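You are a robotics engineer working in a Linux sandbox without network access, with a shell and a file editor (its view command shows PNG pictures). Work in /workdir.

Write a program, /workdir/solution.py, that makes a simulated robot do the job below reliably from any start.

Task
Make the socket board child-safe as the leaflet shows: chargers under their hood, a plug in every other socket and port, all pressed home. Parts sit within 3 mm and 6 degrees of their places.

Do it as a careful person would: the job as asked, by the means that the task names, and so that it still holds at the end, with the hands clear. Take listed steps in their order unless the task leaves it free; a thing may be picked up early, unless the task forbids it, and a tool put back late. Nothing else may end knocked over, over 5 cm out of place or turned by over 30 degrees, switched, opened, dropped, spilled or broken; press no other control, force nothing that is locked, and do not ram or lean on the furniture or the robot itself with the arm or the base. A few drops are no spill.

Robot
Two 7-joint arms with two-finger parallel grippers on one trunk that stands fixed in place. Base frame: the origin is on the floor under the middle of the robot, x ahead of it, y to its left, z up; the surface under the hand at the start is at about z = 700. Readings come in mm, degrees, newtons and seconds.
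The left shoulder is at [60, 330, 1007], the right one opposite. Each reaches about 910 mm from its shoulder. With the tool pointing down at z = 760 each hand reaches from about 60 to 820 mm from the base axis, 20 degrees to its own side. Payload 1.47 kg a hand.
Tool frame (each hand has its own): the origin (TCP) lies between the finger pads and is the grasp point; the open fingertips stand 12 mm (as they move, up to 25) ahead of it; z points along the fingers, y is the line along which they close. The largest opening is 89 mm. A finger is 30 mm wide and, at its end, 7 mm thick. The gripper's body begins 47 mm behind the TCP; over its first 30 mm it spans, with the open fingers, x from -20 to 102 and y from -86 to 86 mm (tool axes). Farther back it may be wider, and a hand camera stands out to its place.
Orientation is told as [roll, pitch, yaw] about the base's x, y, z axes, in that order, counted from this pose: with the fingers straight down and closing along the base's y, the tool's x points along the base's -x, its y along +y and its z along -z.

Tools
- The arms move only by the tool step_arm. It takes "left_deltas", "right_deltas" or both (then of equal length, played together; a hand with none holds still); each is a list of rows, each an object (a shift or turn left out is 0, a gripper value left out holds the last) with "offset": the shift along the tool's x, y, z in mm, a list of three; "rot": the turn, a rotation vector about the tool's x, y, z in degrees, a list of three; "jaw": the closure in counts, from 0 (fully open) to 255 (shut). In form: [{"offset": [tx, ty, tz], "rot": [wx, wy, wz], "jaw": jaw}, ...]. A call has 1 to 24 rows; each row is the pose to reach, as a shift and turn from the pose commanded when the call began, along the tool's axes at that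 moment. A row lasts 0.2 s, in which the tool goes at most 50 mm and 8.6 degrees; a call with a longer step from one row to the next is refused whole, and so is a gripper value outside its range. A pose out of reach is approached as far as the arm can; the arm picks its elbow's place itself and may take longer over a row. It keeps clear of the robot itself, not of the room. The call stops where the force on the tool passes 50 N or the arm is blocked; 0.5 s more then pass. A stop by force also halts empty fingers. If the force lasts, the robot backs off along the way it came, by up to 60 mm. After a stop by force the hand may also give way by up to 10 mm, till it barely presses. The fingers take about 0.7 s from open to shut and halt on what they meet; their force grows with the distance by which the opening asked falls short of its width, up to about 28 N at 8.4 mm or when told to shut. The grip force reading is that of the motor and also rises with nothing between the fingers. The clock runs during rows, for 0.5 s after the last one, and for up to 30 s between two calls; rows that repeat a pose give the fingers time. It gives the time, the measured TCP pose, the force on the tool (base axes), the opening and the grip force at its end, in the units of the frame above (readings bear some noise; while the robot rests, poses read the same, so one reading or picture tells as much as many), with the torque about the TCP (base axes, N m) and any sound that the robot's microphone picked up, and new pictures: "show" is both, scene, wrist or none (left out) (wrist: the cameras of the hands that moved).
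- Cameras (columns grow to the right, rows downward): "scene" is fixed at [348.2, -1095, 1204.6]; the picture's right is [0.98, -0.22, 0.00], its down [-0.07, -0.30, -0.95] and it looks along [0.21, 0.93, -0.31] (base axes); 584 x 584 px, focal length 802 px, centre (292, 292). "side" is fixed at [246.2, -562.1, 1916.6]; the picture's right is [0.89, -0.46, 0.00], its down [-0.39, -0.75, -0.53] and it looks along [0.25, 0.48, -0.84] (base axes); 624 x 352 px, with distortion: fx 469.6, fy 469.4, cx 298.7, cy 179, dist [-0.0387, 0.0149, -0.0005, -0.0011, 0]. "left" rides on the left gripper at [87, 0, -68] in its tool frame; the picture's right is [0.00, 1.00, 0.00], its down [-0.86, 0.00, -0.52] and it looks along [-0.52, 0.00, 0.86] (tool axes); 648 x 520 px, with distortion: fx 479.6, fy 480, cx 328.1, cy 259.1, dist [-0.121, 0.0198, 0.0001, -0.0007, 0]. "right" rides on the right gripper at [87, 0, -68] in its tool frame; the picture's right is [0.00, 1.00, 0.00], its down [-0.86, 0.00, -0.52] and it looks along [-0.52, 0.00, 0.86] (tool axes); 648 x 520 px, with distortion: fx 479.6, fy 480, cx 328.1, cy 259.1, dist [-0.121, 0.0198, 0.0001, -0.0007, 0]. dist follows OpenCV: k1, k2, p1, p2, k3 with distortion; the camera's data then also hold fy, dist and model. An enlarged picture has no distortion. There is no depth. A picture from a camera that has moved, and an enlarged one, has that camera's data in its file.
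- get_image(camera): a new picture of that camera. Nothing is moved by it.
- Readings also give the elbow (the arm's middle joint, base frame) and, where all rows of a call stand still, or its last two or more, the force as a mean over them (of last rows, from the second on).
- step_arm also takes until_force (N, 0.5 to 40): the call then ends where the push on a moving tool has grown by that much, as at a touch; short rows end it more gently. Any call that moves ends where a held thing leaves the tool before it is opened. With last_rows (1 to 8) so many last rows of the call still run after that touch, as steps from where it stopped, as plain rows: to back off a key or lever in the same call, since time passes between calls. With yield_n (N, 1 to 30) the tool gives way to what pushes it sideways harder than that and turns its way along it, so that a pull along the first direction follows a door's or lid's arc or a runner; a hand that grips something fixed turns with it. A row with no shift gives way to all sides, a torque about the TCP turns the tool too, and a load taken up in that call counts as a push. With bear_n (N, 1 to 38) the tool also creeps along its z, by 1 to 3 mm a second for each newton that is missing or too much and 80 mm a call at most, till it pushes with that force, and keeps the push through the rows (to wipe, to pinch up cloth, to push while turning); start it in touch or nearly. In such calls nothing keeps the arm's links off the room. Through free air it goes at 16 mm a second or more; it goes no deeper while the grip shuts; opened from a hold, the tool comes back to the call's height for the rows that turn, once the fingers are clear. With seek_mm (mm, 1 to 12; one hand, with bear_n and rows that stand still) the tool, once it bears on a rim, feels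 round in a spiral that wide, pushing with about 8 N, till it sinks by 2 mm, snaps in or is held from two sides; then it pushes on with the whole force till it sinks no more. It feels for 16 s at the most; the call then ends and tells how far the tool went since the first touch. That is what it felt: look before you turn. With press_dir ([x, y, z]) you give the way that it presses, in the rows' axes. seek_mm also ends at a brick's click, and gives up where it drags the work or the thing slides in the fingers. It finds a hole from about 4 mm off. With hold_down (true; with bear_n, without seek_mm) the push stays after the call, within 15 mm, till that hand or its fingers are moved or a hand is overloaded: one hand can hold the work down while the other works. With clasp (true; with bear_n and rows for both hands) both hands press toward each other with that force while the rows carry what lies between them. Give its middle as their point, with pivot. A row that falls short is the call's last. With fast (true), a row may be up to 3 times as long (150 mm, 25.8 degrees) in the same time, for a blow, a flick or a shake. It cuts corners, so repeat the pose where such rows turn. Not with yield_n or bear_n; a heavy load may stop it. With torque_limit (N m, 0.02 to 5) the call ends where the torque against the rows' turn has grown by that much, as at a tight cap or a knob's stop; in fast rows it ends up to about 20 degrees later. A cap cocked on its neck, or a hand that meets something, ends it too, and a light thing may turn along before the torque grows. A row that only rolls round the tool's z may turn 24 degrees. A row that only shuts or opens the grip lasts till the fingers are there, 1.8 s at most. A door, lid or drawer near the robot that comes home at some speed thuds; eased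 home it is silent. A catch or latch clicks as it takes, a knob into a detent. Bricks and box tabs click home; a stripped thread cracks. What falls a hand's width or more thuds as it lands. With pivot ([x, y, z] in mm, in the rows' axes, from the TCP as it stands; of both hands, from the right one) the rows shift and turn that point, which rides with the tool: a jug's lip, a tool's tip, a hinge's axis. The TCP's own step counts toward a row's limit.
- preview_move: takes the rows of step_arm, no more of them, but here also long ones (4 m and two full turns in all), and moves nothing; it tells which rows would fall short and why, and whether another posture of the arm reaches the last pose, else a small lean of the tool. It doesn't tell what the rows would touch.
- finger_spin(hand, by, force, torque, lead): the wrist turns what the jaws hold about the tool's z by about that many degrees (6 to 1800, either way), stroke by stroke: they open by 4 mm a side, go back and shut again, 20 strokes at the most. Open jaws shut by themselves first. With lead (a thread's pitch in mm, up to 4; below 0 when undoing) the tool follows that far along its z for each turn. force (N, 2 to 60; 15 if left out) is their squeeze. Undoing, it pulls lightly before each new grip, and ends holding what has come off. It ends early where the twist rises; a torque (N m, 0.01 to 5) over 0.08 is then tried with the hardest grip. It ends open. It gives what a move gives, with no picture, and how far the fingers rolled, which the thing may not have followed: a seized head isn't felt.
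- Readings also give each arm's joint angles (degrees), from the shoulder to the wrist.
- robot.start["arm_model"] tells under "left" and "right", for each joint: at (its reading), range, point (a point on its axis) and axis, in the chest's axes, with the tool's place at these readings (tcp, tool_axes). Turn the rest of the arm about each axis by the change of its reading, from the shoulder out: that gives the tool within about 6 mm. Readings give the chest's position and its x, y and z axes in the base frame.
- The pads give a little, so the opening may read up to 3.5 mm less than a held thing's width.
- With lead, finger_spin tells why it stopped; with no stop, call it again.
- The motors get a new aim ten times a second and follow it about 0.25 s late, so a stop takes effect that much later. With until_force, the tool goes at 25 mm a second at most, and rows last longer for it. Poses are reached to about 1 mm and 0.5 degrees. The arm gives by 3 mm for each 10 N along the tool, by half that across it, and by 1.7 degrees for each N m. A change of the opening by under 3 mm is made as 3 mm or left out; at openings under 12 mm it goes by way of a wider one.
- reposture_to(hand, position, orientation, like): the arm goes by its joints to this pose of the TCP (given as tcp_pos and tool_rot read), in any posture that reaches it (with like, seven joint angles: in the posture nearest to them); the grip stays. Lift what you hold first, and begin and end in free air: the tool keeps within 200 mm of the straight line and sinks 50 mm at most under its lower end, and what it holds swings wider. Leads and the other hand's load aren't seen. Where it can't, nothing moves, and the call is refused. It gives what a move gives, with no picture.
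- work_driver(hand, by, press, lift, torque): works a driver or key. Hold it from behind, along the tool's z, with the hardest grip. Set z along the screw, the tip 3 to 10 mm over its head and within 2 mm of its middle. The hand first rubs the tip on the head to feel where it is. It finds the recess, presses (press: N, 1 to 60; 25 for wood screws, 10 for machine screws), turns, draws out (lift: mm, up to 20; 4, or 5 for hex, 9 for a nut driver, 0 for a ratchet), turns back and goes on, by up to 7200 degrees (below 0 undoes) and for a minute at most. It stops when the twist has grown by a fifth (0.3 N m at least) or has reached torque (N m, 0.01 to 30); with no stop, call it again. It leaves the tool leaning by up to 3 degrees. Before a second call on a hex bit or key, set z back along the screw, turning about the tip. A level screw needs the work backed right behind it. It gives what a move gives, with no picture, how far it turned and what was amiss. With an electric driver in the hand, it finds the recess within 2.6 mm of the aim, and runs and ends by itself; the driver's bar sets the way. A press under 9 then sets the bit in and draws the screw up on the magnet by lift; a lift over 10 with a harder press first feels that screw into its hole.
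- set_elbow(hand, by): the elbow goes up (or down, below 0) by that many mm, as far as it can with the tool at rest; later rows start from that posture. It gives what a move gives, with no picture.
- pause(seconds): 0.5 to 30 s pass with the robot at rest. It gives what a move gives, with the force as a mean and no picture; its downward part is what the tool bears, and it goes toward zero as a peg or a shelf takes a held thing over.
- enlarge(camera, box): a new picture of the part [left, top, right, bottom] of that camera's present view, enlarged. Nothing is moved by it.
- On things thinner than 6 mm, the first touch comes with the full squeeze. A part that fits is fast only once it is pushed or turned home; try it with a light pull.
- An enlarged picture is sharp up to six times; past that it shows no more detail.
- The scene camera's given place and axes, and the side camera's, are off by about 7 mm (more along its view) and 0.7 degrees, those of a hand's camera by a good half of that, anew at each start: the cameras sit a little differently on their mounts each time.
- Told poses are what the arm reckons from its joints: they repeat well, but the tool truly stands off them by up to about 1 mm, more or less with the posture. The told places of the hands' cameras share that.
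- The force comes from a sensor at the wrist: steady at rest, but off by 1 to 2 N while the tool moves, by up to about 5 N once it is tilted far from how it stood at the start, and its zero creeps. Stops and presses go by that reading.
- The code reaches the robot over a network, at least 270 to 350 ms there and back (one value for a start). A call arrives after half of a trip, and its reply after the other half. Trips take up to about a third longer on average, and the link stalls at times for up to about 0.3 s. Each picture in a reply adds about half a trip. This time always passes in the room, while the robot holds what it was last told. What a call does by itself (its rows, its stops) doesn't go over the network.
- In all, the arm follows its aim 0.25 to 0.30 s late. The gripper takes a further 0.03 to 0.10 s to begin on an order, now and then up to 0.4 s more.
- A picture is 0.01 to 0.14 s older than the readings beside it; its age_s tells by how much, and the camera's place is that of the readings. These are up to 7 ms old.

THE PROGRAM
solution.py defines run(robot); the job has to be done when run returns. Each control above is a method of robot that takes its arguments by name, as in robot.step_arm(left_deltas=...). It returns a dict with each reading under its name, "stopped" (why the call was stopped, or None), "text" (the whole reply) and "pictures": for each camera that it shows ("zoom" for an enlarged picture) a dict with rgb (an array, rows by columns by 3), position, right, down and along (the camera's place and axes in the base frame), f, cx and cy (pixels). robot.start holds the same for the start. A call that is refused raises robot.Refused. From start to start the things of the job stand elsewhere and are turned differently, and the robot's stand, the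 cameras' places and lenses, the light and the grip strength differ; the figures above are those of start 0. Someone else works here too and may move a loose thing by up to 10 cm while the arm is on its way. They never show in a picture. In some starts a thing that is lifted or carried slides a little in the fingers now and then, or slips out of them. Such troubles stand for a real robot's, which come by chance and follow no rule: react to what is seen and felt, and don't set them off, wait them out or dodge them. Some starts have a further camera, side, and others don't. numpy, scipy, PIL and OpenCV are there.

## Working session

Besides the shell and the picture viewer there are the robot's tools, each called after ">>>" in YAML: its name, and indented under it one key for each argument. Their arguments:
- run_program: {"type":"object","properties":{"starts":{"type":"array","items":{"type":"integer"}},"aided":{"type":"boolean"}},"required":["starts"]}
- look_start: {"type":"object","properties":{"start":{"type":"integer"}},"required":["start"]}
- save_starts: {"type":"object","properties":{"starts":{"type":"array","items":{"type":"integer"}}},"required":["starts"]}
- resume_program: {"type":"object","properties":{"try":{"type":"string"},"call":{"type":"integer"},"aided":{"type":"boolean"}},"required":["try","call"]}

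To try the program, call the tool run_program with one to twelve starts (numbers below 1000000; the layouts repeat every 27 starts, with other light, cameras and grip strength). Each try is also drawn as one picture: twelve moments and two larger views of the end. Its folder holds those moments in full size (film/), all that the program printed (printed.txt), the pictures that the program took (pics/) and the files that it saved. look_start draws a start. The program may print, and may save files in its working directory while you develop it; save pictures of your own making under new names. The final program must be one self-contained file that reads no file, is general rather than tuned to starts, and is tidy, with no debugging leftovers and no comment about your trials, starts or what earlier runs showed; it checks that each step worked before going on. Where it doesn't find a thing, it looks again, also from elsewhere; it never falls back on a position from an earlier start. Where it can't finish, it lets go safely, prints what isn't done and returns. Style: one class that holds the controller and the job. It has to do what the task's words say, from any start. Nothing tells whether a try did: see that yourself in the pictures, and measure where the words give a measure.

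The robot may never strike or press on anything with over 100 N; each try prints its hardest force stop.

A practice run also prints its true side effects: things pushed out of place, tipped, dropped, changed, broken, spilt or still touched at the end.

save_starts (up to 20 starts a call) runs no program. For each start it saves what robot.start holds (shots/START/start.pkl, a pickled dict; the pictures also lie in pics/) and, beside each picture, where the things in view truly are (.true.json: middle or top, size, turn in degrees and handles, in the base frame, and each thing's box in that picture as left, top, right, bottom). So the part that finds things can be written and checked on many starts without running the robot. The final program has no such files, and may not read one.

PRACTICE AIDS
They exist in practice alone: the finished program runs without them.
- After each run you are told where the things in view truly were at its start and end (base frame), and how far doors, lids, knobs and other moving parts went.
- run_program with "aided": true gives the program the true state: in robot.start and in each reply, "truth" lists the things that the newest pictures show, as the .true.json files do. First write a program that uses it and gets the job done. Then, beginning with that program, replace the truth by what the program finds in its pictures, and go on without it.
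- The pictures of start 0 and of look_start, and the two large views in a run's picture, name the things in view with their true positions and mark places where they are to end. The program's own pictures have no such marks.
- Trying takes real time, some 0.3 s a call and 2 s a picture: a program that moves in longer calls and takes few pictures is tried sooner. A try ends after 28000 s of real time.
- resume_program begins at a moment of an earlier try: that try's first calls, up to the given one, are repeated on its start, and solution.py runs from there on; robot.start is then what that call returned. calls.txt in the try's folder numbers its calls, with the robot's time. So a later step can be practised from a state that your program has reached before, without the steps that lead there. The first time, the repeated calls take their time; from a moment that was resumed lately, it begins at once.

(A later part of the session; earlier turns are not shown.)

```bash
cd /workdir && cat src/f_job.py
```

```text
# ---------------------------------------------------------------- the job

HANDS = ("left", "right")
SIDE = {"left": 1.0, "right": -1.0}
SURVEYS = [[(690, 480), (690, 260), (690, 50)], [(560, 420), (760, 380), (740, 120), (500, 100)]]
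REST = np.array([505.0, 585.0, TABLE_LEVEL + 400])
LIFT, HOVER = 40.0, 5.0
ANYWHERE, NEARBY, IN_PLACE = (20, 20, 5, 1, 1, 5), (5, 5, 1.5, 0.3, 0.3, 1.5), (0.4, 0.4, 0.2, 0.05, 0.05, 0.1)
TIPPING = (2, 2, 4, 1.5, 1.5, 1)
ARM_GIVE, SIDE_GIVE, OUTWARD_GIVE = 0.7, 0.35, 0.3


class SocketBoardJob:
    """Drives both arms and does the job. A step that did not work raises RuntimeError and is tried anew."""

    def __init__(self, robot):
        self.robot = robot
        self.troubles = (RuntimeError, ValueError, cv2.error, robot.Refused)
        self.reading = robot.start
        self.lens = {hand: robot.start["pictures"][hand] for hand in HANDS}
        self.arms = {hand: arm_of(robot.start, hand) for hand in HANDS}
        self.bias = {hand: np.zeros(3) for hand in HANDS}
        self.told_mount = {hand: inverse(self.tool(hand)) @ told_frame(self.lens[hand]) for hand in HANDS}
        self.mount = dict(self.told_mount)
        self.white = {hand: np.ones(3) for hand in HANDS}
        self.active = None
        self.level = TABLE_LEVEL + MAT_HEIGHT
        self.ground = np.full((MAP_SIZE[::-1] / CELL).astype(int), self.level + 60, np.float32)
        self.ground[:, int((840 - MAP_CORNER[0]) / CELL):] = self.level + LEAFLET_SLOPE[2]
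        self.board = self.leaflet = self.mat = self.held = self.attempt = None
        self.loose, self.setbacks = [], []
        self.astray = False
        self.seated = {kind.name: {} for kind in LEAFLET_ORDER}

    # ------------------------------------------------------------ readings and moves

    def tool(self, hand):
        rotation = Rotation.from_euler("xyz", self.reading[f"{hand}_tool_rot"], degrees=True).as_matrix()
        return pose(self.reading[f"{hand}_tcp_pos"] + self.bias[hand], rotation @ FINGERS_DOWN)

    def joints(self, hand):
        return np.array(self.reading[f"{hand}_joint angles"])

    def gap(self, hand):
        return self.reading[f"{hand}_finger_gap"]

    def force(self, hand):
        return np.array(self.reading[f"{hand}_wrist_force"])

    def holds(self, hand):
        return self.held is not None and self.held.hand == hand

    def play(self, hand, poses, gap=None, **options):
        """Takes the tool through poses that lie at most one row apart; false if it was stopped."""
        origin = self.tool(hand)
        for first in range(0, len(poses), 24):
            chunk = poses[first:first + 24]
            rows = rows_of(origin, chunk)
            if gap is not None:
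                rows[min(2, len(rows) - 1)]["jaw"] = int(round(255 * (1 - min(gap / FULL_GAP, 1))))
            self.reading = self.robot.step_arm(**{f"{hand}_deltas": rows}, **options)
            origin = chunk[-1]
            if self.reading["stopped"]:
                return False
        return True

    def glide(self, hand, target, step=44.0, **options):
        """Goes straight to a pose nearby."""
        return self.play(hand, in_rows(np.array([self.tool(hand), target]), step), **options)

    def set_gap(self, hand, gap):
        self.play(hand, self.tool(hand)[None], gap)

    def route(self, hand, target, goal, gap=None):
        """Poses, a row apart, that lead to a target over whatever stands in the way, and no higher."""
        widest = float(np.ceil(max(self.gap(hand), gap or 0)))
        outline = [finger_points(widest), body_points(widest)]
        if self.holds(hand):
            outline.append(apply(self.held.frame, self.held.kind.points[::4]))
        heights = cv2.dilate(np.maximum(self.heights(), self.level + BOARD_HEIGHT + 8), disc(22)) + 16
        start = self.tool(hand)
        path = over_obstacles(sweep(self.arms[hand], start, self.joints(hand), target, goal.joints),
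                              np.vstack(outline), heights)
        legs = [np.array([start, path[0]]), path, np.array([path[-1], target])]
        return np.concatenate([in_rows(leg) for leg in legs if len(leg) > 2 or apart(*leg)[0] > 1])

    def follow_route(self, hand, poses, gap):
        """Plays a route, each stretch after a preview; false if the arm could not follow it."""
        for stage in np.array_split(poses, len(poses) // 22 + 1):
            preview = self.robot.preview_move(**{f"{hand}_deltas": rows_of(self.tool(hand), stage)})
            if "every row is in reach" not in preview["text"]:
                return False
            if not self.play(hand, stage, gap):
                raise RuntimeError(f"the move was stopped: {self.reading['stopped']}")
        distance, angle = apart(self.tool(hand), poses[-1])
        return distance < 5 and angle < 2.5

    def straighten(self, hand):
        """Brings an arm to rest at its side, where it is easily put into a plain posture."""
        rest = pose(REST * [1, SIDE[hand], 1], tool_rotation(np.zeros(3), 180))
        plain = posture(self.arms[hand], rest)
        for _ in range(3):
            self.play(hand, self.route(hand, rest, plain))
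            if abs(self.joints(hand) - plain.joints).max() > 60:
                self.reading = self.robot.set_elbow(hand=hand, by=300)
            if abs(self.joints(hand) - plain.joints).max() < 25:
                return
            try:
                self.reading = self.robot.reposture_to(hand=hand, position=rest[:3, 3].tolist(), orientation=[0, 0, 180],
                                                       like=plain.joints.tolist())
                return
            except self.robot.Refused:
                self.glide(hand, shifted(self.tool(hand), -UP * 40))
        raise RuntimeError("the arm finds no way to its rest")

    def travel(self, hand, target, gap=None):
        """Goes to a pose anywhere over the table, by way of the rest if the arm is or would get twisted."""
        self.activate(hand)
        arm = self.arms[hand]
        goal = posture(arm, target)
        if goal is None:
            raise RuntimeError("the pose is out of reach")
        twisted = abs(self.joints(hand)[1]) > 25 and abs(self.joints(hand)[2]) > 95
        if twisted or not self.follow_route(hand, self.route(hand, target, goal, gap), gap):
            self.straighten(hand)
            if not self.follow_route(hand, self.route(hand, target, goal, gap), gap):
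                raise RuntimeError("the arm does not get to the pose")
        if elbow_lean(arm, self.joints(hand)) > goal.lean + 22:
            self.reading = self.robot.set_elbow(hand=hand, by=150)

    def activate(self, hand):
        """Lets one arm work at a time: the other goes to rest at its side."""
        if self.active not in (None, hand):
            self.straighten(self.active)
        self.active = hand

    # ------------------------------------------------------------ looking

    def look(self, hand, points=None):
        """A view from a hand's camera: whole, or enlarged round these points."""
        lens, mount = self.lens[hand], self.mount[hand]
        if points is None:
            picture = self.robot.get_image(camera=hand)["pictures"][hand]
        else:
            size = np.array(lens["rgb"].shape[1::-1])
            pixels = project(SimpleNamespace(camera=self.tool(hand) @ mount, f=lens["f"],
                                             centre=np.array([lens["cx"], lens["cy"]])), points)
            low, high = np.clip(pixels.min(0), 0, size), np.clip(pixels.max(0), 0, size)
            half = size / 2 * np.clip(((high - low) / size).max(), 1 / 6, 0.99)
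            centre = np.clip((low + high) / 2, half, size - half)
            box = np.concatenate([centre - half, centre + half]).astype(int).tolist()
            picture = self.robot.enlarge(camera=hand, box=box)["pictures"]["zoom"]
        view = view_of(picture, hand, self.told_mount[hand], self.gap(hand))
        return develop(view, mount, self.bias[hand], self.white[hand])

    def look_at(self, hand, kind, frame, margin):
        grown = kind.points[::3] + margin * unit(kind.points[::3] - kind.middle)
        return self.look(hand, apply(frame, grown))

    def look_from_above(self, hand, x, y):
        camera = pose([x - 15, y, self.level + 555], about(2, -90) @ about(0, 182))
        self.travel(hand, camera @ inverse(self.mount[hand]), FULL_GAP)
        return self.look(hand)

    def go_to_see(self, hands, target, distance, radius, seen_from, but=None):
        """Brings a camera to look at a target from a side that is not among those given, and adds that side."""
        margins = margins_of(self.heights(but))
        for hand, scale in itertools.product(hands, (1.0, 1.35)):
            tool = viewpoint(self.arms[hand], self.tool(hand), self.mount[hand], target, scale * distance, radius,
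                             margins, seen_from)
            if tool is not None:
                self.travel(hand, tool, FULL_GAP)
                seen_from.append(unit((tool @ self.mount[hand])[:3, 3] - target))
                return hand
        raise RuntimeError("there is no place to look from")

    def hands_for(self, place):
        """Both hands, the handier one for this place first."""
        return sorted(HANDS, key=lambda hand: -SIDE[hand] * place[1] - 80 * (hand == self.active))

    def things(self, but=None):
        """The kind and the pose of each part that is on the board or lies about."""
        on_board = [(kind, self.board @ frame) for kind in LEAFLET_ORDER for frame in self.seated[kind.name].values()]
        return on_board + [(item.kind, item.frame) for item in self.loose if item is not but]

    def heights(self, but=None):
        heights = self.ground.copy()
        for piece in BOARD_PIECES if self.board is not None else ():
            stamp(heights, apply(self.board, piece.points), self.board[:3, 2])
        for kind, frame in self.things(but):
            for piece in kind.pieces:
                stamp(heights, apply(frame, piece.points))
        return heights

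    def clear_for(self, view, kind, but=None, pad_too=False):
        """The part of a view in which only the part that is sought can have its colour."""
        clear = view.clear.copy()
        paint(clear, view, leaflet_points(self.leaflet), 0)
        if kind is THREE_PIN or kind is HOOD and not pad_too:
            piece = BOARD_PIECES[3 if kind is THREE_PIN else 2]
            paint(clear, view, apply(self.board, piece.points + np.sign(piece.points - piece.frame[:3, 3])), 0)
        for other, frame in self.things(but):
            if other is kind:
                paint_pieces(clear, view, kind.pieces, frame, 0)
        return clear

    # ------------------------------------------------------------ finding the board and the parts

    def mat_edge(self):
        return np.array([MAP_CORNER[0] + CELL * cv2.boundingRect(self.mat)[0], 0.0, self.level])

    def tipped_boards(self):
        """The poses that the board takes as it tips over the mat's front edge."""
        if self.mat is None:
            return []
        edge, now = self.mat_edge(), np.degrees(np.arcsin(self.board[0, 2]))
        return pose(edge, about(1, -now - np.arange(0.4, 7, 1.3))) @ pose(-edge) @ self.board

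    def track_board(self, view, spread=NEARBY, in_front=()):
        """Updates the board's pose from a view and gives the fit; None if the board isn't seen where it was."""
        unhidden = view.clear.copy()
        held = [(self.held.kind, view.tool @ self.held.frame)] if self.holds(view.hand) else []
        tall = [(kind, frame) for kind, frame in self.things() if kind in (CHARGER, HOOD)]
        for kind, frame in [*held, *in_front, *tall]:
            paint_pieces(unhidden, view, kind.pieces, frame, 0)
        unhidden = cv2.erode(unhidden, np.ones((5, 5)))
        clear, plugs = np.ones_like(unhidden), []
        for kind, frame in self.things():
            paint_pieces(clear, view, kind.pieces, frame, 0)
        clear = cv2.erode(clear, np.ones((5, 5))) & unhidden
        for kind in (THREE_PIN, TWO_PIN, PORT_PLUG):
            seats = [seat for seat in self.seated[kind.name].values()
                     if sample(view.inside, project(view, apply(self.board @ seat, kind.points[::9]))).any()]
            plugs += itertools.product([kind], seats, [tinted(view, kind, unhidden)] if seats else [])
        best = fit_board(view, self.board, spread, clear, plugs, (2.5, 1.2, 0.6))
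        offsets = lattice([0, -14, 14], [0, -14, 14], [0])[:9 if spread is ANYWHERE else 1]
        for starts, reaches in ((self.tipped_boards(), (4, 2.5, 1.2, 0.6)), (self.board @ pose(offsets), (12, 8, 4, 2, 1, 0.6))):
            for start in starts if best.share < 0.8 and spread is not IN_PLACE else ():
                other = fit_board(view, start, spread, clear, plugs, reaches)
                best = other if other.share > best.share + 0.1 and other.count > 40 else best
        if best.share < 0.6 or best.count < (120 if spread is ANYWHERE else 12):
            return best if best.tried < 25 and spread is not ANYWHERE else None
        self.board = best.frame
        return best

    def spot_board(self, view):
        """Looks for the board anywhere in a view from above."""
        before, guess = self.board, guess_board(view, self.level + BOARD_HEIGHT)
        for self.board in (guess, guess @ pose(rotation=about(2, 180))):
            fit = self.track_board(view, ANYWHERE)
            if fit is not None:
                return fit
        self.board = before
        return None

    def find_board(self, hands):
        for hand, (x, y) in itertools.product(hands, ((620, 40), (520, 120), (700, 180), (560, -120))):
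            fit = self.spot_board(self.look_from_above(hand, x, y * SIDE[hand]))
            if fit is not None:
                return fit
        raise RuntimeError("the board is not to be seen")

    def calibrate_camera(self, hand, overview):
        """Finds how this hand's camera truly sits, from views of the board."""
        matches, seen_from = [(self.spot_board(overview) or self.find_board([hand])).lines], []
        self.white[hand] = white_of(matches[0].view, self.board)
        for _ in range(14):
            self.go_to_see([hand], self.board[:3, 3], 310, 30, seen_from)
            del seen_from[:-5]
            before = self.board
            fit = self.track_board(self.look(hand), ANYWHERE) or self.find_board([hand])
            matches = matches + [fit.lines] if apart(before, self.board)[0] < 30 else [fit.lines]
            if len(matches) >= 5:
                mount, board, share = calibrate(matches[-5:], self.board, self.told_mount[hand])
                self.note("calibrated", share * 100)
                if share > 0.85:
                    self.mount[hand], self.board = mount, board
                    return
        raise RuntimeError("the camera could not be calibrated")

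    def first_survey(self):
        """Calibrates both cameras, maps what stays put and lists the parts."""
        views = []
        for hand in HANDS:
            own = [self.look_from_above(hand, x, y * SIDE[hand]) for x, y in SURVEYS[0]]
            before = self.board
            self.calibrate_camera(hand, own[-1])
            if before is not None and apart(before, self.board)[0] < 6:
                self.bias[hand] = before[:3, 3] - self.board[:3, 3]
                self.board = shifted(self.board, self.bias[hand])
            views += [develop(view, self.mount[hand], self.bias[hand], self.white[hand]) for view in own]
        self.level = self.board[2, 3] - BOARD_HEIGHT
        self.leaflet = find_leaflet([views[2], views[5]], self.level)
        clears = [view.clear.copy() for view in views]
        for view, clear in zip(views, clears):
            paint_pieces(clear, view, BOARD_PIECES, self.board, 0)
            paint(clear, view, leaflet_points(self.leaflet), 0)
        self.ground, self.mat = map_ground(views, clears, self.level, self.leaflet)
        self.list_parts(views)

    def survey(self, places):
        """Looks over the whole top anew."""
        views = []
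        for hand in self.hands_for(np.zeros(3)):
            views += [self.look_from_above(hand, x, y * SIDE[hand]) for x, y in places]
            self.track_board(views[-1], ANYWHERE) or self.find_board([hand])
        self.list_parts(views)

    def list_parts(self, views):
        """Replaces the list of loose parts by those that the views show, as many as seats are free."""
        self.loose, self.astray = [], False
        for kind in (THREE_PIN, TWO_PIN, PORT_PLUG, HOOD, CHARGER):
            clears = [self.clear_for(view, kind, pad_too=not self.free_seats(CHARGER)) for view in views]
            taken = [(middle_of(other, frame), other.radius) for other, frame in self.things() if kind is CHARGER]
            found = []
            for _, place in sorted((blob for view, clear in zip(views, clears)
                                    for blob in blobs(view, kind, clear, self.level + 25)), key=lambda blob: -blob[0]):
                if near_mat(self.mat, place) and all(np.linalg.norm((place - other)[:2]) > 0.9 * radius
                                                     for other, radius in taken):
                    taken.append((place, kind.radius))
                    found.append(rough_pose(kind, views, clears, place))
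            found = [(SimpleNamespace(kind=kind, frame=frame), contrast) for frame, contrast in found if contrast > 0.45]
            found.sort(key=lambda entry: 0.15 * len(self.setbacks_of(entry[0])) - entry[1])
            self.loose += [item for item, _ in found[:len(self.free_seats(kind))]]

    def setbacks_of(self, item):
        """The attempts that failed on a part where it lies now."""
        return [attempt for attempt in self.setbacks if attempt.kind is item.kind
                and np.linalg.norm(attempt.place - middle_of(item.kind, item.frame)) < item.kind.radius]

    def free_seats(self, kind):
        return {number: self.board @ seat for number, seat in enumerate(kind.seats)
                if number not in self.seated[kind.name]}
```

```bash
cd /workdir && cat src/g_handle.py
```

```text
    # ------------------------------------------------------------ taking and leaving parts

    def forget(self, item):
        self.loose = [other for other in self.loose if other is not item]

    def inspect(self, item):
        """Measures how a loose part lies, from two sides or more."""
        kind, views, seen_from = item.kind, [], []
        guess = middle_of(kind, item.frame)
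        least = 3 if self.setbacks_of(item) else 2
        while len(views) < least + 2:
            hand = self.go_to_see(self.hands_for(guess), guess, 190 + 2 * kind.radius, kind.radius, seen_from, item)
            views.append(self.look(hand, guess + 1.15 * (kind.radius + 8) * np.vstack([np.eye(3), -np.eye(3)])))
            if len(views) >= least:
                latest = views[-3:]
                floor = heights_at(self.ground, guess + lattice([-30, 0, 30], [-30, 0, 30], [0])).min()
                frame, share = locate(kind, latest, [self.clear_for(view, kind, item) for view in latest], guess,
                                      min(floor, self.level))
                self.note("inspect", kind, frame, share, latest)
                if share > 0.5:
                    item.frame = frame
                    return
                if share < 0.25:
                    break
        self.forget(item)
        self.astray = True
        raise RuntimeError(f"the {kind.name} is not where it was")

    def withdraw(self, hand, gap):
        """Opens the fingers and draws them back the way they came."""
        self.set_gap(hand, gap)
        self.held = None
        self.glide(hand, backed(self.tool(hand), APPROACH), 18.0)

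    def last_look(self, hand, item, by_board):
        """Corrects a part's pose from just before the grasp: by its own outline, or by the board that hems it in."""
        kind, before = item.kind, self.board
        if by_board:
            self.track_board(self.look(hand))
            item.frame = self.board @ inverse(before) @ item.frame
            return
        view = self.look_at(hand, kind, item.frame, 10)
        frame, share = follow(kind, [item.frame], view, self.clear_for(view, kind, item), [1.5, 1.5, 0.7, 1, 1, 2])
        self.note("before the grasp", kind, frame, share, [view])
        if share < 0.35 or apart(frame, item.frame)[0] > 6:
            raise RuntimeError(f"the {kind.name} is not seen where it was")
        item.frame = frame

    def pick(self, item, carry):
        """Takes a part, after a last look at it, and lifts it."""
        kind, hand, gap = item.kind, carry.hand, opening_for(carry.width, carry.skew)
        self.attempt.tool = skewed(kind, item.frame, carry.skew) @ carry.grasp
        self.travel(hand, backed(self.attempt.tool, APPROACH), gap)
        self.last_look(hand, item, carry.rough)
        target = skewed(kind, item.frame, carry.skew) @ carry.grasp
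        way_in = np.array([backed(target, share * APPROACH) for share in (0.95, 0.8, 0.6, 0.4, 0.2, 0.1, 0, 0)])
        if not self.play(hand, way_in, until_force=7) and apart(self.tool(hand), target)[0] > 2.5:
            self.glide(hand, backed(self.tool(hand), APPROACH), 18.0)
            raise RuntimeError(f"the fingers met something on the way to the {kind.name}")
        self.set_gap(hand, 0)
        width = max(self.gap(hand) + 1, 6.0) if carry.rough else carry.width
        if abs(self.gap(hand) + 1 - width) > 2.8:
            self.withdraw(hand, max(gap, self.gap(hand) + 5))
            raise RuntimeError(f"the fingers did not close on the {kind.name} as planned")
        self.forget(item)
        in_hand = inverse(carry.grasp)
        self.held = SimpleNamespace(item=item, kind=kind, hand=hand, frame=in_hand, width=width, seat=carry.seat,
                                    contact=apply(in_hand, carry.contact[None])[0], taken_at=target, rough=carry.rough)
        self.glide(hand, shifted(self.tool(hand), UP * LIFT), 12.0)

    def check_grip(self):
        if self.gap(self.held.hand) < (3 if self.held.rough else self.held.width - 4):
            raise RuntimeError(f"the {self.held.kind.name} has slipped out of the fingers")

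    def measure_held(self):
        """Measures how the part sits in the fingers, between which it may have slid or turned."""
        self.check_grip()
        held = self.held
        view = self.look_at(held.hand, held.kind, self.tool(held.hand) @ held.frame, 10)
        clear = view.clear if held.kind is CHARGER else self.clear_for(view, held.kind)
        basis = view.tool @ pose(held.contact)
        guesses = [basis @ pose([x, 0, z], about(1, pitch)) @ pose(-held.contact) @ held.frame
                   for pitch, x, z in lattice([0, -12, 12, -24, 24], [0, -5, 5], [0, 5])]
        frame, share = follow(held.kind, guesses, view, clear, [3, 0.9, 3, 1, 5, 1], basis)
        self.note("in hand", held.kind, frame, share, [view])
        if share < 0.35:
            raise RuntimeError(f"the {held.kind.name} is not to be made out in the fingers")
        held.frame = inverse(view.tool) @ frame
        return view

    def put_down(self, target):
        """Lowers the tool to this pose, or till it feels a touch, and leaves the part there."""
        held, hand = self.held, self.held.hand
        self.check_grip()
        self.play(hand, np.array([shifted(target, UP * height) for height in (20, 15, 10, 7, 5, 3, 1.5, 0, -1, -1)]),
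                  until_force=4)
        held.item.frame = self.tool(hand) @ held.frame
        self.withdraw(hand, opening_for(held.width + 6 * held.rough))
        self.loose.append(held.item)

    def carry_to(self, end):
        """Leaves the held part in this pose."""
        held = self.held
        for _ in range(1 if held.rough else 2):
            if not held.rough:
                self.measure_held()
            self.travel(held.hand, shifted(end @ inverse(held.frame), UP * 22))
        self.put_down(end @ inverse(held.frame))

    # ------------------------------------------------------------ seating parts

    def choose_seat(self):
        """The number and the pose on the board of the free seat that suits the part best as it is held."""
        held, arm = self.held, self.arms[self.held.hand]
        options = [(number, held.kind.seats[number] @ twin) for number in self.free_seats(held.kind)
                   for twin in held.kind.twins]
        tools = np.array([self.board @ seat @ inverse(held.frame) for _, seat in options])
        room = room_cost(margins_of(self.heights()), shifted(tools, UP * 1.5), np.full(len(tools), held.width))
        cost = room + reach_cost(arm, tools) + [5 * (number != held.seat) for number, _ in options]
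        for i in np.argsort(cost):
            if np.isfinite(cost[i]) and within_reach(arm, tools[i], LIFT):
                return options[i]
        raise RuntimeError(f"no free seat can be reached with the {held.kind.name} held so")

    def over_seat(self, seat, height):
        """The tool's pose that holds the part at this height over its seat."""
        return self.board @ shifted(seat, UP * height) @ inverse(self.held.frame)

    def height_over(self, seat):
        return (inverse(self.board @ seat) @ self.tool(self.held.hand) @ self.held.frame)[2, 3]

    def come_over_seat(self):
        """Carries the part over a seat, following the board if that has been moved."""
        hand, kind = self.held.hand, self.held.kind
        height = CHARGER.top + PAD_HEIGHT + 15 if kind is HOOD else kind.entry + 25
        for _ in range(3):
            number, seat = self.choose_seat()
            before = self.board
            self.travel(hand, self.over_seat(seat, height))
            self.check_grip()
            if self.track_board(self.look(hand)) is None:
                self.find_board([other for other in HANDS if other != hand])
            elif apart(before, self.board)[0] < 10:
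                self.measure_held()
                if kind is HOOD:
                    self.glide(hand, self.over_seat(seat, height))
                return number, seat
        raise RuntimeError("the board does not stay put")

    def line_up(self, seat):
        """Brings the part just over its seat, by pictures that show both."""
        hand, height = self.held.hand, self.held.kind.entry + HOVER
        self.glide(hand, self.over_seat(seat, height), 5.0, until_force=7)
        for _ in range(4):
            if self.track_board(self.look(hand), (2, 2, 1, 0.2, 0.2, 0.5)) is None and self.held.kind is not HOOD:
                raise RuntimeError("the board is not where it was")
            self.track_board(self.measure_held(), IN_PLACE)
            distance, angle = apart(self.tool(hand) @ self.held.frame, self.board @ shifted(seat, UP * height))
            self.note("line up", distance, angle)
            if distance < 2 and angle < 1.5:
                return
            self.glide(hand, self.over_seat(seat, height), 5.0, until_force=7)
        raise RuntimeError("the part does not come to rest over its seat")

    def begin_press(self, hand, point):
        """Notes what a hand reads before it presses on this point: the force and the tool's rotation."""
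        tool = self.tool(hand)
        return SimpleNamespace(hand=hand, force=self.force(hand), rotation=tool[:3, :3], normal=self.board[:3, 2],
                               point=apply(inverse(tool), point[None]), snapped=False)

    def push(self, press):
        return (self.force(press.hand) - press.force) @ press.normal

    def listen(self, press):
        press.snapped = press.snapped or "snap" in str(self.reading.get("heard"))

    def bear_down(self, press, force, most):
        """Shifts the tool's aim toward this push along the board's normal, away from any push or lean across it."""
        hand, normal, tool = press.hand, press.normal, self.tool(press.hand)
        step = np.clip(ARM_GIVE * (force - self.push(press)), -most, most)
        across = self.force(hand) - press.force - self.push(press) * normal
        outward = unit((tool[:3, 3] - self.arms[hand].shoulder) * [1, 1, 0])
        shift = SIDE_GIVE * across - step * (normal + OUTWARD_GIVE * outward)
        lean = np.clip(rotvec_of(press.rotation @ tool[:3, :3].T), -0.7, 0.7)
        shares = np.array([[0.4], [0.8], [1.0], [1.0]])
        self.play(hand, pose(tool[:3, 3] + shares * shift, turn(shares * lean) @ tool[:3, :3]))
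        self.listen(press)
        self.note("bear", step, lean, self.force(hand) - press.force, self.reading.get("heard"))

    def follow_tilt(self, press):
        """Turns the tool along with the board, which may tip when it is pressed beyond the mat's edge."""
        tool = self.tool(press.hand)
        point = apply(tool, press.point)[0]
        if press.snapped or point[0] > self.mat_edge()[0]:
            return
        self.track_board(self.look(press.hand), TIPPING)
        tilt = swing(press.normal, self.board[:3, 2])
        if np.linalg.norm(tilt) > 0.8:
            self.glide(press.hand, pose(point, turn(tilt)) @ pose(-point) @ tool)
            self.listen(press)
            press.normal, press.rotation = self.board[:3, 2], turn(tilt) @ press.rotation
            self.note("tilt", tilt, self.force(press.hand) - press.force)

    def press_up_to(self, press, force):
        """Presses ever harder, till the push reaches this force or the part has snapped home."""
        for _ in range(12):
            if self.push(press) > (min(force, 12) if press.snapped else force):
                return
            self.bear_down(press, min(self.push(press) + 8, force + 3), 6.0)
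            self.follow_tilt(press)

    def ease_off(self, press):
        for _ in range(5):
            if self.push(press) < 4:
                return
            self.bear_down(press, 1.0, 12.0)

    def engage(self, seat, press, feel):
        """Lets the part into the seat under a light push, and feels round for that unless it is plainly in."""
        hand, entry = press.hand, self.held.kind.entry
        heights = (HOVER - 1, HOVER - 1, 2, 0, -1.5, -3, -4.5, -4.5)
        self.play(hand, np.array([self.over_seat(seat, entry + height) for height in heights]), until_force=9)
        self.listen(press)
        self.press_up_to(press, 7)
        self.note("engage", (inverse(self.board @ seat) @ self.tool(hand) @ self.held.frame)[:3, 3] - UP * entry, self.force(hand) - press.force)
        if not press.snapped and (feel or self.height_over(seat) > entry - 5):
            self.ease_off(press)
            down = self.tool(hand)[:3, :3].T @ -press.normal
            self.play(hand, self.tool(hand)[None], bear_n=10, seek_mm=4, press_dir=down.tolist())
            self.listen(press)
            self.follow_tilt(press)
            self.note("engage", (inverse(self.board @ seat) @ self.tool(hand) @ self.held.frame)[:3, 3] - UP * entry, self.force(hand) - press.force)

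    def seat_height(self, hand, kind, seat):
        """How far a part stands out of this seat, as seen; None if it isn't seen there."""
        self.track_board(self.look(hand), (3, 3, 1, 0.2, 0.2, 1), [(kind, self.board @ seat)])
        view = self.look_at(hand, kind, self.board @ seat, 22)
        self.track_board(view, IN_PLACE, [(kind, self.board @ seat)])
        home = self.board @ seat
        frame, share = follow(bare_body(kind), home @ pose(np.outer([0, 4, 9], UP)), view, self.clear_for(view, kind),
                              [0.4, 0.4, 4, 1, 1, 1], home)
        self.note("seated", kind, frame, share, [view], (inverse(home) @ frame)[:3, 3])
        return (inverse(home) @ frame)[2, 3] if share > 0.35 else None

    def insert(self):
        """Seats the held part and lets go of it."""
        held, hand, kind = self.held, self.held.hand, self.held.kind
        self.measure_held()
        number, seat = self.come_over_seat()
        for attempt in range(3):
            self.line_up(seat)
            board, press = self.board, self.begin_press(hand, (self.tool(hand) @ held.frame)[:3, 3])
            self.engage(seat, press, feel=attempt > 0)
            if press.snapped or self.height_over(seat) < kind.entry - 2.5:
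                self.press_up_to(press, kind.press)
            self.ease_off(press)
            sunk, self.board = self.height_over(seat) < min(kind.entry - 6, 6), board
            if press.snapped or sunk:
                self.withdraw(hand, opening_for(held.width))
                return self.confirm(hand, held.item, number, seat, press.snapped)
            self.glide(hand, self.over_seat(seat, kind.entry + HOVER + 8), 4.0)
            self.measure_held()
        raise RuntimeError(f"the {kind.name} does not go in")

    def confirm(self, hand, item, number, seat, pressed):
        """Checks that a part is home, if need be from other sides; presses it in if it stands out or made no snap."""
        kind, seen_from = item.kind, []
        for attempt in range(5):
            height = self.seat_height(hand, kind, seat)
            if height is not None and height < 2.0 and pressed:
                self.seated[kind.name][number] = seat
                return
            item.frame = self.board @ shifted(seat, UP * max(height or 0, 0))
            self.loose.append(item)
            if attempt == 4 or attempt > 1 and height is None:
                raise RuntimeError(f"the {kind.name} is not seated")
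            if height is not None and (attempt or not pressed):
                self.press_with_tips(hand, kind, item.frame)
                pressed = True
            self.go_to_see([hand], middle_of(kind, item.frame), 190 + 2 * kind.radius, kind.radius, seen_from, item)
            self.forget(item)

    def seat_under(self, item):
        """The number and the pose on the board of a free seat in which a part already sticks, or None."""
        for number, twin in itertools.product(self.free_seats(item.kind), item.kind.twins):
            seat = item.kind.seats[number] @ twin
            x, y, z = (inverse(self.board @ seat) @ item.frame)[:3, 3]
            if np.hypot(x, y) < 3 and z < item.kind.entry - 3 and apart(self.board @ seat, item.frame)[1] < 8:
                return number, seat
        return None

    def press_with_tips(self, hand, kind, frame):
        """Presses on the top of a part with the shut fingers."""
        top = apply(frame, [[0, 0, kind.top]])[0]
        tools = backed(pose(top, frame[:3, :3] @ about(2, np.arange(0, 360, 90)) @ FINGERS_DOWN), tip_reach(0))
        target = tools[np.argmin(reach_cost(self.arms[hand], tools))]
        self.travel(hand, backed(target, 15), 0)
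        board, press = self.board, self.begin_press(hand, top + 15 * frame[:3, 2])
        self.glide(hand, backed(target, -2), 3.0, until_force=5)
        self.press_up_to(press, kind.press)
        self.ease_off(press)
        self.glide(hand, backed(self.tool(hand), APPROACH), 8.0)
        self.board = board

    # ------------------------------------------------------------ the whole job

    def deliver(self, item):
        """Brings one part into a seat, by way of other rests where the first grasp cannot seat it."""
        kind = item.kind
        for _ in range(8):
            self.attempt = SimpleNamespace(kind=kind, place=middle_of(kind, item.frame), tool=None)
            self.inspect(item)
            setbacks, place = self.setbacks_of(item), self.seat_under(item)
            if place is not None and len(setbacks) < 2:
                self.forget(item)
                return self.confirm(self.active, item, *place, pressed=False)
            scene = (margins_of(prop_up(self.heights(item), kind, item.frame)), self.mat, self.level,
                     [attempt.tool for attempt in setbacks if attempt.tool is not None])
            carry = plan(self.arms, kind, item.frame, self.free_seats(kind), *scene)
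            if carry is None or len(setbacks) > 2:
                carry = plan_clearing(self.arms, kind, item.frame, self.board, *scene) or carry
            self.note("plan", carry)
            if carry is None:
                raise RuntimeError(f"there is no way to take the {kind.name}")
            self.pick(item, carry)
            if carry.seat is not None:
                return self.insert()
            self.carry_to(carry.end)
        raise RuntimeError(f"the {kind.name} does not come to lie handily")

    def recover(self):
        """After a setback, a part still held goes back to where it was taken, and the hand ends open and clear."""
        held = self.held
        if held is None:
            return
        hand, self.astray = held.hand, True
        try:
            self.check_grip()
            self.glide(hand, shifted(self.tool(hand), UP * 20), 8.0)
            target = held.item.frame @ inverse(held.frame)
            target = target if apart(target, held.taken_at)[1] < 12 else held.taken_at
            self.travel(hand, shifted(target, UP * 22))
            self.put_down(target)
        except self.troubles:
            if self.gap(hand) > 3:
                drop = self.tool(hand)[2, 3] - self.level + MAT_HEIGHT
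                self.glide(hand, shifted(self.tool(hand), -UP * drop), 5.0, until_force=5)
            self.withdraw(hand, opening_for(max(self.gap(hand), held.width)))

    def fill(self, kind):
        """Fills the seats of one kind, for as long as there is hope."""
        setbacks = in_vain = 0
        while self.free_seats(kind) and setbacks < 14 and in_vain < 4:
            items = [item for item in self.loose if item.kind is kind]
            self.attempt = None
            try:
                if self.astray or not items:
                    self.survey(SURVEYS[in_vain % 2])
                    in_vain += 1
                else:
                    in_vain = 0
                    self.deliver(min(items, key=lambda item: (len(self.setbacks_of(item)), item.frame[0, 3])))
            except self.troubles as setback:
                print(f"Setback: {setback}.")
                setbacks += 1
                self.setbacks += [self.attempt] if self.attempt else []
                self.recover()

    def work(self):
        try:
            for hand in HANDS:
                self.straighten(hand)
            self.first_survey()
            for kind in LEAFLET_ORDER:
                if kind is not HOOD or not self.free_seats(CHARGER):
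                    self.fill(kind)
            self.activate(None)
        except self.troubles as setback:
            print(f"Stopped: {setback}.")
        missing = [f"{len(kind.seats) - len(self.seated[kind.name])} x {kind.name}" for kind in LEAFLET_ORDER
                   if len(self.seated[kind.name]) < len(kind.seats)]
        print(f"Not done: {', '.join(missing)}." if missing else "All parts are seated.")

    def note(self, *_):
        pass


def run(robot):
    SocketBoardJob(robot).work()
```

```bash
cd /workdir && cat src/d_map.py && cat dev/t26.py dev/util.py && cat dev/build.py && ls dev dev/hooks* 2>/dev/null
```

```text
# ---------------------------------------------------------------- the map of heights

def cells_of(points):
    return (points[..., :2] - MAP_CORNER) / CELL


def disc(radius):
    size = 2 * int(round(radius / CELL)) + 1
    return cv2.getStructuringElement(cv2.MORPH_ELLIPSE, (size, size))


def heights_at(heights, points):
    cells = np.clip(cells_of(points) + 0.5, 0, np.array(heights.shape[::-1]) - 1).astype(np.intp)
    return heights[cells[..., 1], cells[..., 0]]


def stamp(heights, points, normal=UP):
    """Raises the map to the top of a convex thing, taken as a plane with this normal."""
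    cells = cells_of(points)
    low, high = np.maximum(cells.min(0).astype(int) - 1, 0), np.maximum(cells.max(0).astype(int) + 3, 0)
    window = heights[low[1]:high[1], low[0]:high[0]]
    if window.size:
        inside = np.zeros(window.shape, np.uint8)
        fill_hull(inside, cells - low, 1)
        y, x = (np.indices(window.shape) + low[::-1, None, None]) * CELL + MAP_CORNER[::-1, None, None]
        np.maximum(window, inside * ((points @ normal).max() - normal[0] * x - normal[1] * y) / normal[2], out=window)


def find_leaflet(views, level):
    """The pose of the leaflet's foot line: pale paper beyond it, wood before and beside it."""
    half = LEAFLET_WIDTH / 2
    pattern = [(box_corners([-14, -half - 24, 0], [20, half + 24, 0]), -1.0),
               (box_corners([0, -half, 0], [20, half, 0]), 1.0)]
    found = []
    for view in views:
        paper = np.clip(np.minimum((view.blue - view.red + 0.25) / 0.15, (view.light + 0.5) / 0.2), -1, 1)
        beyond = on_level(view, np.dstack(np.meshgrid(*map(np.arange, paper.shape[::-1]))), level)[..., 0] > 750
        found.append(best_match(view, level, [paper * beyond], [pattern], range(-15, 16)))
    return max(found, key=lambda match: match[1])[0]


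def leaflet_points(leaflet, start=0.0, end=1.0):
    """Corners of the wedge under a part of the leaflet's slope, with what stands behind it."""
    half, (run, _, rise) = LEAFLET_WIDTH / 2 + 4, LEAFLET_SLOPE
    profile = np.array([[start * run - 4, 0, start * rise], [end * run - 4, 0, end * rise], [run + 40, 0, 0]])
    return apply(leaflet, np.vstack([profile + [0, side, 0] for side in (-half, half)]))


def map_ground(views, clears, level, leaflet):
    """Heights of what stays put: the table, the mat at this level, the racks and the leaflet."""
    wood = groove = False
    for view, clear in zip(views, clears):
        brown = np.uint8((view.blue - view.red < -0.33) & (view.blue < -0.2) & (view.blue > -0.75)) & clear
        size = int(32 / grain(view, on_level(view, view.centre, level))) | 1
        flanks = np.where(cv2.erode(brown, np.ones((3, 3))), view.light, np.float32(-3))
        sunk = cv2.morphologyEx(flanks, cv2.MORPH_CLOSE, np.ones((size, size))) - view.light
        wood |= from_above(view, brown, level) > 0
        groove |= from_above(view, np.uint8((sunk > 0.5) & (view.light < -0.8)) & brown, level + RACK_HEIGHT) > 0
    wood = cv2.morphologyEx(np.uint8(wood), cv2.MORPH_OPEN, disc(12))
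    count, labels, stats, _ = cv2.connectedComponentsWithStats(wood)
    large = 1 + np.flatnonzero(stats[1:, cv2.CC_STAT_AREA] > (150 / CELL) ** 2)
    mat = np.zeros_like(wood)
    fill_hull(mat, cv2.boxPoints(cv2.minAreaRect(np.argwhere(np.isin(labels, large))[:, ::-1])), 1)
    heights = np.float32(level - MAT_HEIGHT * (1 - mat))
    groove = cv2.morphologyEx(np.uint8(groove) & cv2.erode(mat, disc(10)), cv2.MORPH_OPEN, np.ones((2, 5)))
    groove = cv2.morphologyEx(groove, cv2.MORPH_CLOSE, np.ones((1, int(50 / CELL))))
    groove = cv2.morphologyEx(groove, cv2.MORPH_OPEN, np.ones((1, int(70 / CELL))))
    heights[cv2.dilate(groove, np.ones((int(2 * RAIL_WIDTH / CELL) + 1, 5))) > 0] = level + RACK_HEIGHT
    for start in np.arange(0, 1, 0.04):
        stamp(heights, leaflet_points(leaflet, start, start + 0.04))
    rows = np.flatnonzero(mat.any(1))
    beside = np.maximum(rows[0] - np.arange(len(mat)), np.arange(len(mat)) - rows[-1])[:, None] * CELL
    return np.maximum(heights, np.float32(np.select([beside > 240, beside > 160], [level + 280, level + 40]))), mat


def margins_of(heights):
    """The map widened a little for the fingers and more for the rest of the hand."""
    return SimpleNamespace(bare=heights, near=cv2.dilate(heights, disc(2)), far=cv2.dilate(heights, disc(9)))


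def headroom(heights, frames, points):
    """The least height of these points over the map, at each pose."""
    placed = apply(frames, points)
    return (placed[..., 2] - heights_at(heights, placed)).min(-1)


def prop_up(heights, kind, frame):
    """Raises the map round a part that stands clear of it: something unseen bears that part."""
    points = apply(frame, kind.points)
    if (points[:, 2] - heights_at(heights, points)).min() > 2.5:
        base = min(apply(frame, piece.points)[:, 2].min() for piece in kind.pieces if not piece.pin)
        reach = kind.radius + 10
        stamp(heights, lattice([-reach, reach], [-reach, reach], [base]) + middle_of(kind, frame) * [1, 1, 0])
    return heights


def near_mat(mat, place):
    """Whether a place is on the mat, just beside it or on the table before it."""
    left, top, width, height = cv2.boundingRect(mat)
    x, y = cells_of(place)
    return left - 280 / CELL < x < left + width and top - 170 / CELL < y < top + height + 170 / CELL


def rough_pose(kind, views, clears, place):
    """A first pose of a part seen from high above, and how well its colour fills that outline and stops there."""
    reach = place + lattice([-12, 12], [-12, 12], [0])
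    seeing = [(view, clear) for view, clear in zip(views, clears) if sample(clear, project(view, reach)).all()]
    seeing = sorted(seeing, key=lambda pair: np.linalg.norm(pair[0].camera[:3, 3] - place))[:3]
    if not seeing:
        return placed(kind, np.eye(3), place), 0.0
    patches = [patch_of(view, kind, clear, place, kind.radius / 20) for view, clear in seeing]
    frame = candidates(kind, patches, place)[0]
    frame, _ = fit_part(kind, frame, patches, [8, 8, 5, 2, 2, 15], reaches=(4, 2))
    return frame, contrast_of(kind, frame, patches)
from util import *
def scene_of(run,c,kind):
    job=job_at('/workdir/runs/'+run,c); item=[i for i in job.loose if i.kind is kind][0]
    return job,item,(margins_of(prop_up(job.heights(item),kind,item.frame)),job.mat,job.level,[])
if __name__=='__main__':
  ims=[]
  for run,c,kind in (('024_start37',306,THREE_PIN),('024_start40',684,HOOD)):
    job,item,scene=scene_of(run,c,kind); f=item.frame; print(describe(kind,f),f[:3,2],'leaflet',job.leaflet[:3,3])
    G=grasps_of(kind.name); T=f@G.tool; room=room_cost(scene[0],T,G.width); ok=np.isfinite(room)
    for h,arm in job.arms.items():
        r=reach_cost(arm,T); print(h,'room ok',ok.sum(),'reach ok',(ok&np.isfinite(r)).sum(),'least stretch',np.sort(stretch(arm,T[ok]))[:3])
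        for i in np.flatnonzero(ok&np.isfinite(r))[:400:12]:
            P=[posture(arm,w) for w in (T[i],backed(T[i],APPROACH),shifted(T[i],UP*40))]
            print('   w',G.width[i],'tilt %.0f'%angle_between(T[i][:3,2],-UP),'stretch %.0f'%stretch(arm,T[i]),[p and round(p.cost,1) for p in P])
    P=list(rough_pinches(kind,f,scene[0],[])); print('rough',len(P),sorted(float(stretch(job.arms['left' if kind is THREE_PIN else 'right'],p[1])) for p in P)[:3])
    H=job.heights(); im=cv2.applyColorMap(np.uint8(np.clip((H-695)*2.5,0,255)),cv2.COLORMAP_JET); ims.append(im[150:800,150:560])
  tile(ims,2,0.8)
import sys; sys.path.insert(0,'/workdir/dev')
from sol import *
import sol, pickle, time, logs, glob
np.set_printoptions(precision=2,suppress=True,linewidth=170)
TRUTH=pickle.load(open('/workdir/dev/truth.pkl','rb'))
def true_board(s):
    b=[x for x in TRUTH[s%27] if x['name']=='socket board'][0]
    R=about(2,b['yaw']); return pose(np.array(b['centre'])+R@[-1,-11,17.5],R)
def told_mounts(start):
    out={}
    for h in ('left','right'):
        R=Rotation.from_euler('xyz',start[h+'_tool_rot'],degrees=True).as_matrix()@FINGERS_DOWN
        out[h]=inverse(pose(start[h+'_tcp_pos'],R))@told_frame(start['pictures'][h])
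    return out
def views_of(run):
    L=logs.load(run); M=told_mounts(L[0][2]); out=[]; last=L[0][2]
    for k,(name,kw,rep) in enumerate(L):
        if not isinstance(rep,dict): continue
        if 'left_finger_gap' in rep: last=rep
        if name in('get_image','enlarge'):
            h=kw['camera']; p=list(logs.decode(rep)['pictures'].values())[0]
            v=view_of(p,h,M[h],last[h+'_finger_gap']); v.hand=h; v.zoom=name=='enlarge'; v.call=k
            out.append(develop(v,M[h],np.zeros(3),np.ones(3)))
    return out,M
def bgr(v,gain=1): return np.clip(v.rgb[:,:,::-1]*gain,0,255).astype(np.uint8).copy()
def dots(im,px,col,r=1):
    for p in px:
        if abs(p).max()<5000: cv2.circle(im,(int(p[0]*8),int(p[1]*8)),int(r*8),col,-1,cv2.LINE_AA,3)
def tile(ims,cols,scale=1,out='/workdir/dev/m1.png'):
    ims=[cv2.resize(i,None,fx=scale,fy=scale,interpolation=cv2.INTER_AREA if scale<1 else cv2.INTER_CUBIC) for i in ims]
    ims=[i if i.ndim==3 else cv2.cvtColor(i,cv2.COLOR_GRAY2BGR) for i in ims]
    h=max(i.shape[0] for i in ims);w=max(i.shape[1] for i in ims)
    M=np.zeros(((len(ims)+cols-1)//cols*h,cols*w,3),np.uint8)
    for k,i in enumerate(ims): M[k//cols*h:k//cols*h+i.shape[0],k%cols*w:k%cols*w+i.shape[1]]=i
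    cv2.imwrite(out,M)
def label(im,t): cv2.putText(im,t,(4,16),0,0.55,(0,255,255),1,cv2.LINE_AA); return im
def draw(im,v,kind,frame,col=(0,255,0)):
    for p in kind.pieces:
        h=cv2.convexHull(np.int32(np.clip(project(v,apply(frame,p.points)),-9999,9999)*8)); cv2.polylines(im,[h],True,col,1,cv2.LINE_AA,3)
    if kind.mark is not None: cv2.polylines(im,[np.int32(project(v,apply(frame,kind.mark))*8)],True,(255,255,0),1,cv2.LINE_AA,3)
def cutview(v,P,half,size=200):
    sc=size/(2*half/grain(v,P)); sh=size/2-sc*project(v,P)
    im=cv2.warpAffine(bgr(v),np.c_[np.eye(2)*sc,sh],(size,size),flags=cv2.INTER_CUBIC)
    return im,SimpleNamespace(f=v.f*sc,centre=v.centre*sc+sh,camera=v.camera)
def describe(kind,f):
    return '%s tilt %.0f yaw %.0f'%(np.round(middle_of(kind,f),1),angle_between(f[:3,2],UP),np.degrees(np.arctan2(f[1,0],f[0,0])))
KIND={k.name:k for k in LEAFLET_ORDER}
def load_sets(run):
    D=pickle.load(open(run+'/sets.pkl','rb')); V,M=views_of(run)
    for v in V: develop(v,D['mount'][v.hand],np.zeros(3),D['white'][v.hand])
    return D,{v.call:v for v in V}
import gzip
def state_of(run,call):
    f=[f for f in sorted(glob.glob(run+'/state*.pkl')) if int(f[-8:-4])<=call][-1]
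    return SimpleNamespace(**pickle.load(gzip.open(f)))
_L={}
def view_at(run,call,S):
    if run not in _L: _L[run]=logs.load(run)
    L=_L[run]; name,kw,rep=L[call]; h=kw['camera']
    last=[r for _,_,r in L[:call+1] if isinstance(r,dict) and 'left_finger_gap' in r][-1]
    v=view_of(list(logs.decode(rep)['pictures'].values())[0],h,S.told_mount[h],last[h+'_finger_gap']); v.hand=h
    return develop(v,S.mount[h],S.bias[h],S.white[h])
def job_at(run,call):
    S=state_of(run,call); job=SocketBoardJob.__new__(SocketBoardJob); job.__dict__.update(vars(S))
    job.loose=[SimpleNamespace(**{**i,'kind':KIND[i['kind']]}) for i in S.loose]
    return job
def say_plan(kind,frame,c):
    return None if c is None else '%s w%.0f sk%d seat %s cost %.1f pitch %.0f picktilt %.0f endtilt %.0f end %s'%(c.hand,c.width,c.skew,c.seat,c.cost,angle_between(c.grasp[:3,2],-UP),angle_between((frame@c.grasp)[:3,2],-UP),angle_between((c.end@c.grasp)[:3,2],-UP),describe(kind,c.end))
import sys,glob
src=''.join(open(f).read() for f in sorted(glob.glob('/workdir/src/*.py')))
open('/workdir/dev/sol.py','w').write(src)
resume=[a for a in sys.argv[1:] if a.endswith('.pkl')]
for h in [a for a in sys.argv[1:] if not a.endswith('.pkl')]: src+='\n\n'+open('/workdir/dev/hook_%s.py'%h).read()
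if resume: src=src.replace('RESUME = None','RESUME = %r'%('/workdir/'+resume[0]))
open('/workdir/solution.py','w').write(src)
print(len(src.splitlines()),'lines')
dev:
ba.pkl
ba.py
base.py
build.py
collect_held.py
ed.py
ends.py
grid.py
held
heldutil.py
hoodf.pkl
hook_collect.py
hook_drop.py
hook_log.py
hook_survey.py
hook_trace.py
kin.py
logs.py
m1.png
m2.png
mont.py
moves.py
o1.txt
o2.txt
rect.py
rect2.py
replay.py
rp.py
show.py
sm.py
sol.py
sol_021.py
src_021
t1.py
t10.py
t11.py
t12.py
t13.py
t14.py
t15.py
t16.py
t17.py
t18.py
t19.py
t2.py
t20.py
t21.py
t22.py
t23.py
t24.py
t25.py
t26.py
t3.py
t4.py
t5.py
t6.py
t7.py
t8.py
t9.py
tr.sh
truth.pkl
util.py
world11.pkl
```

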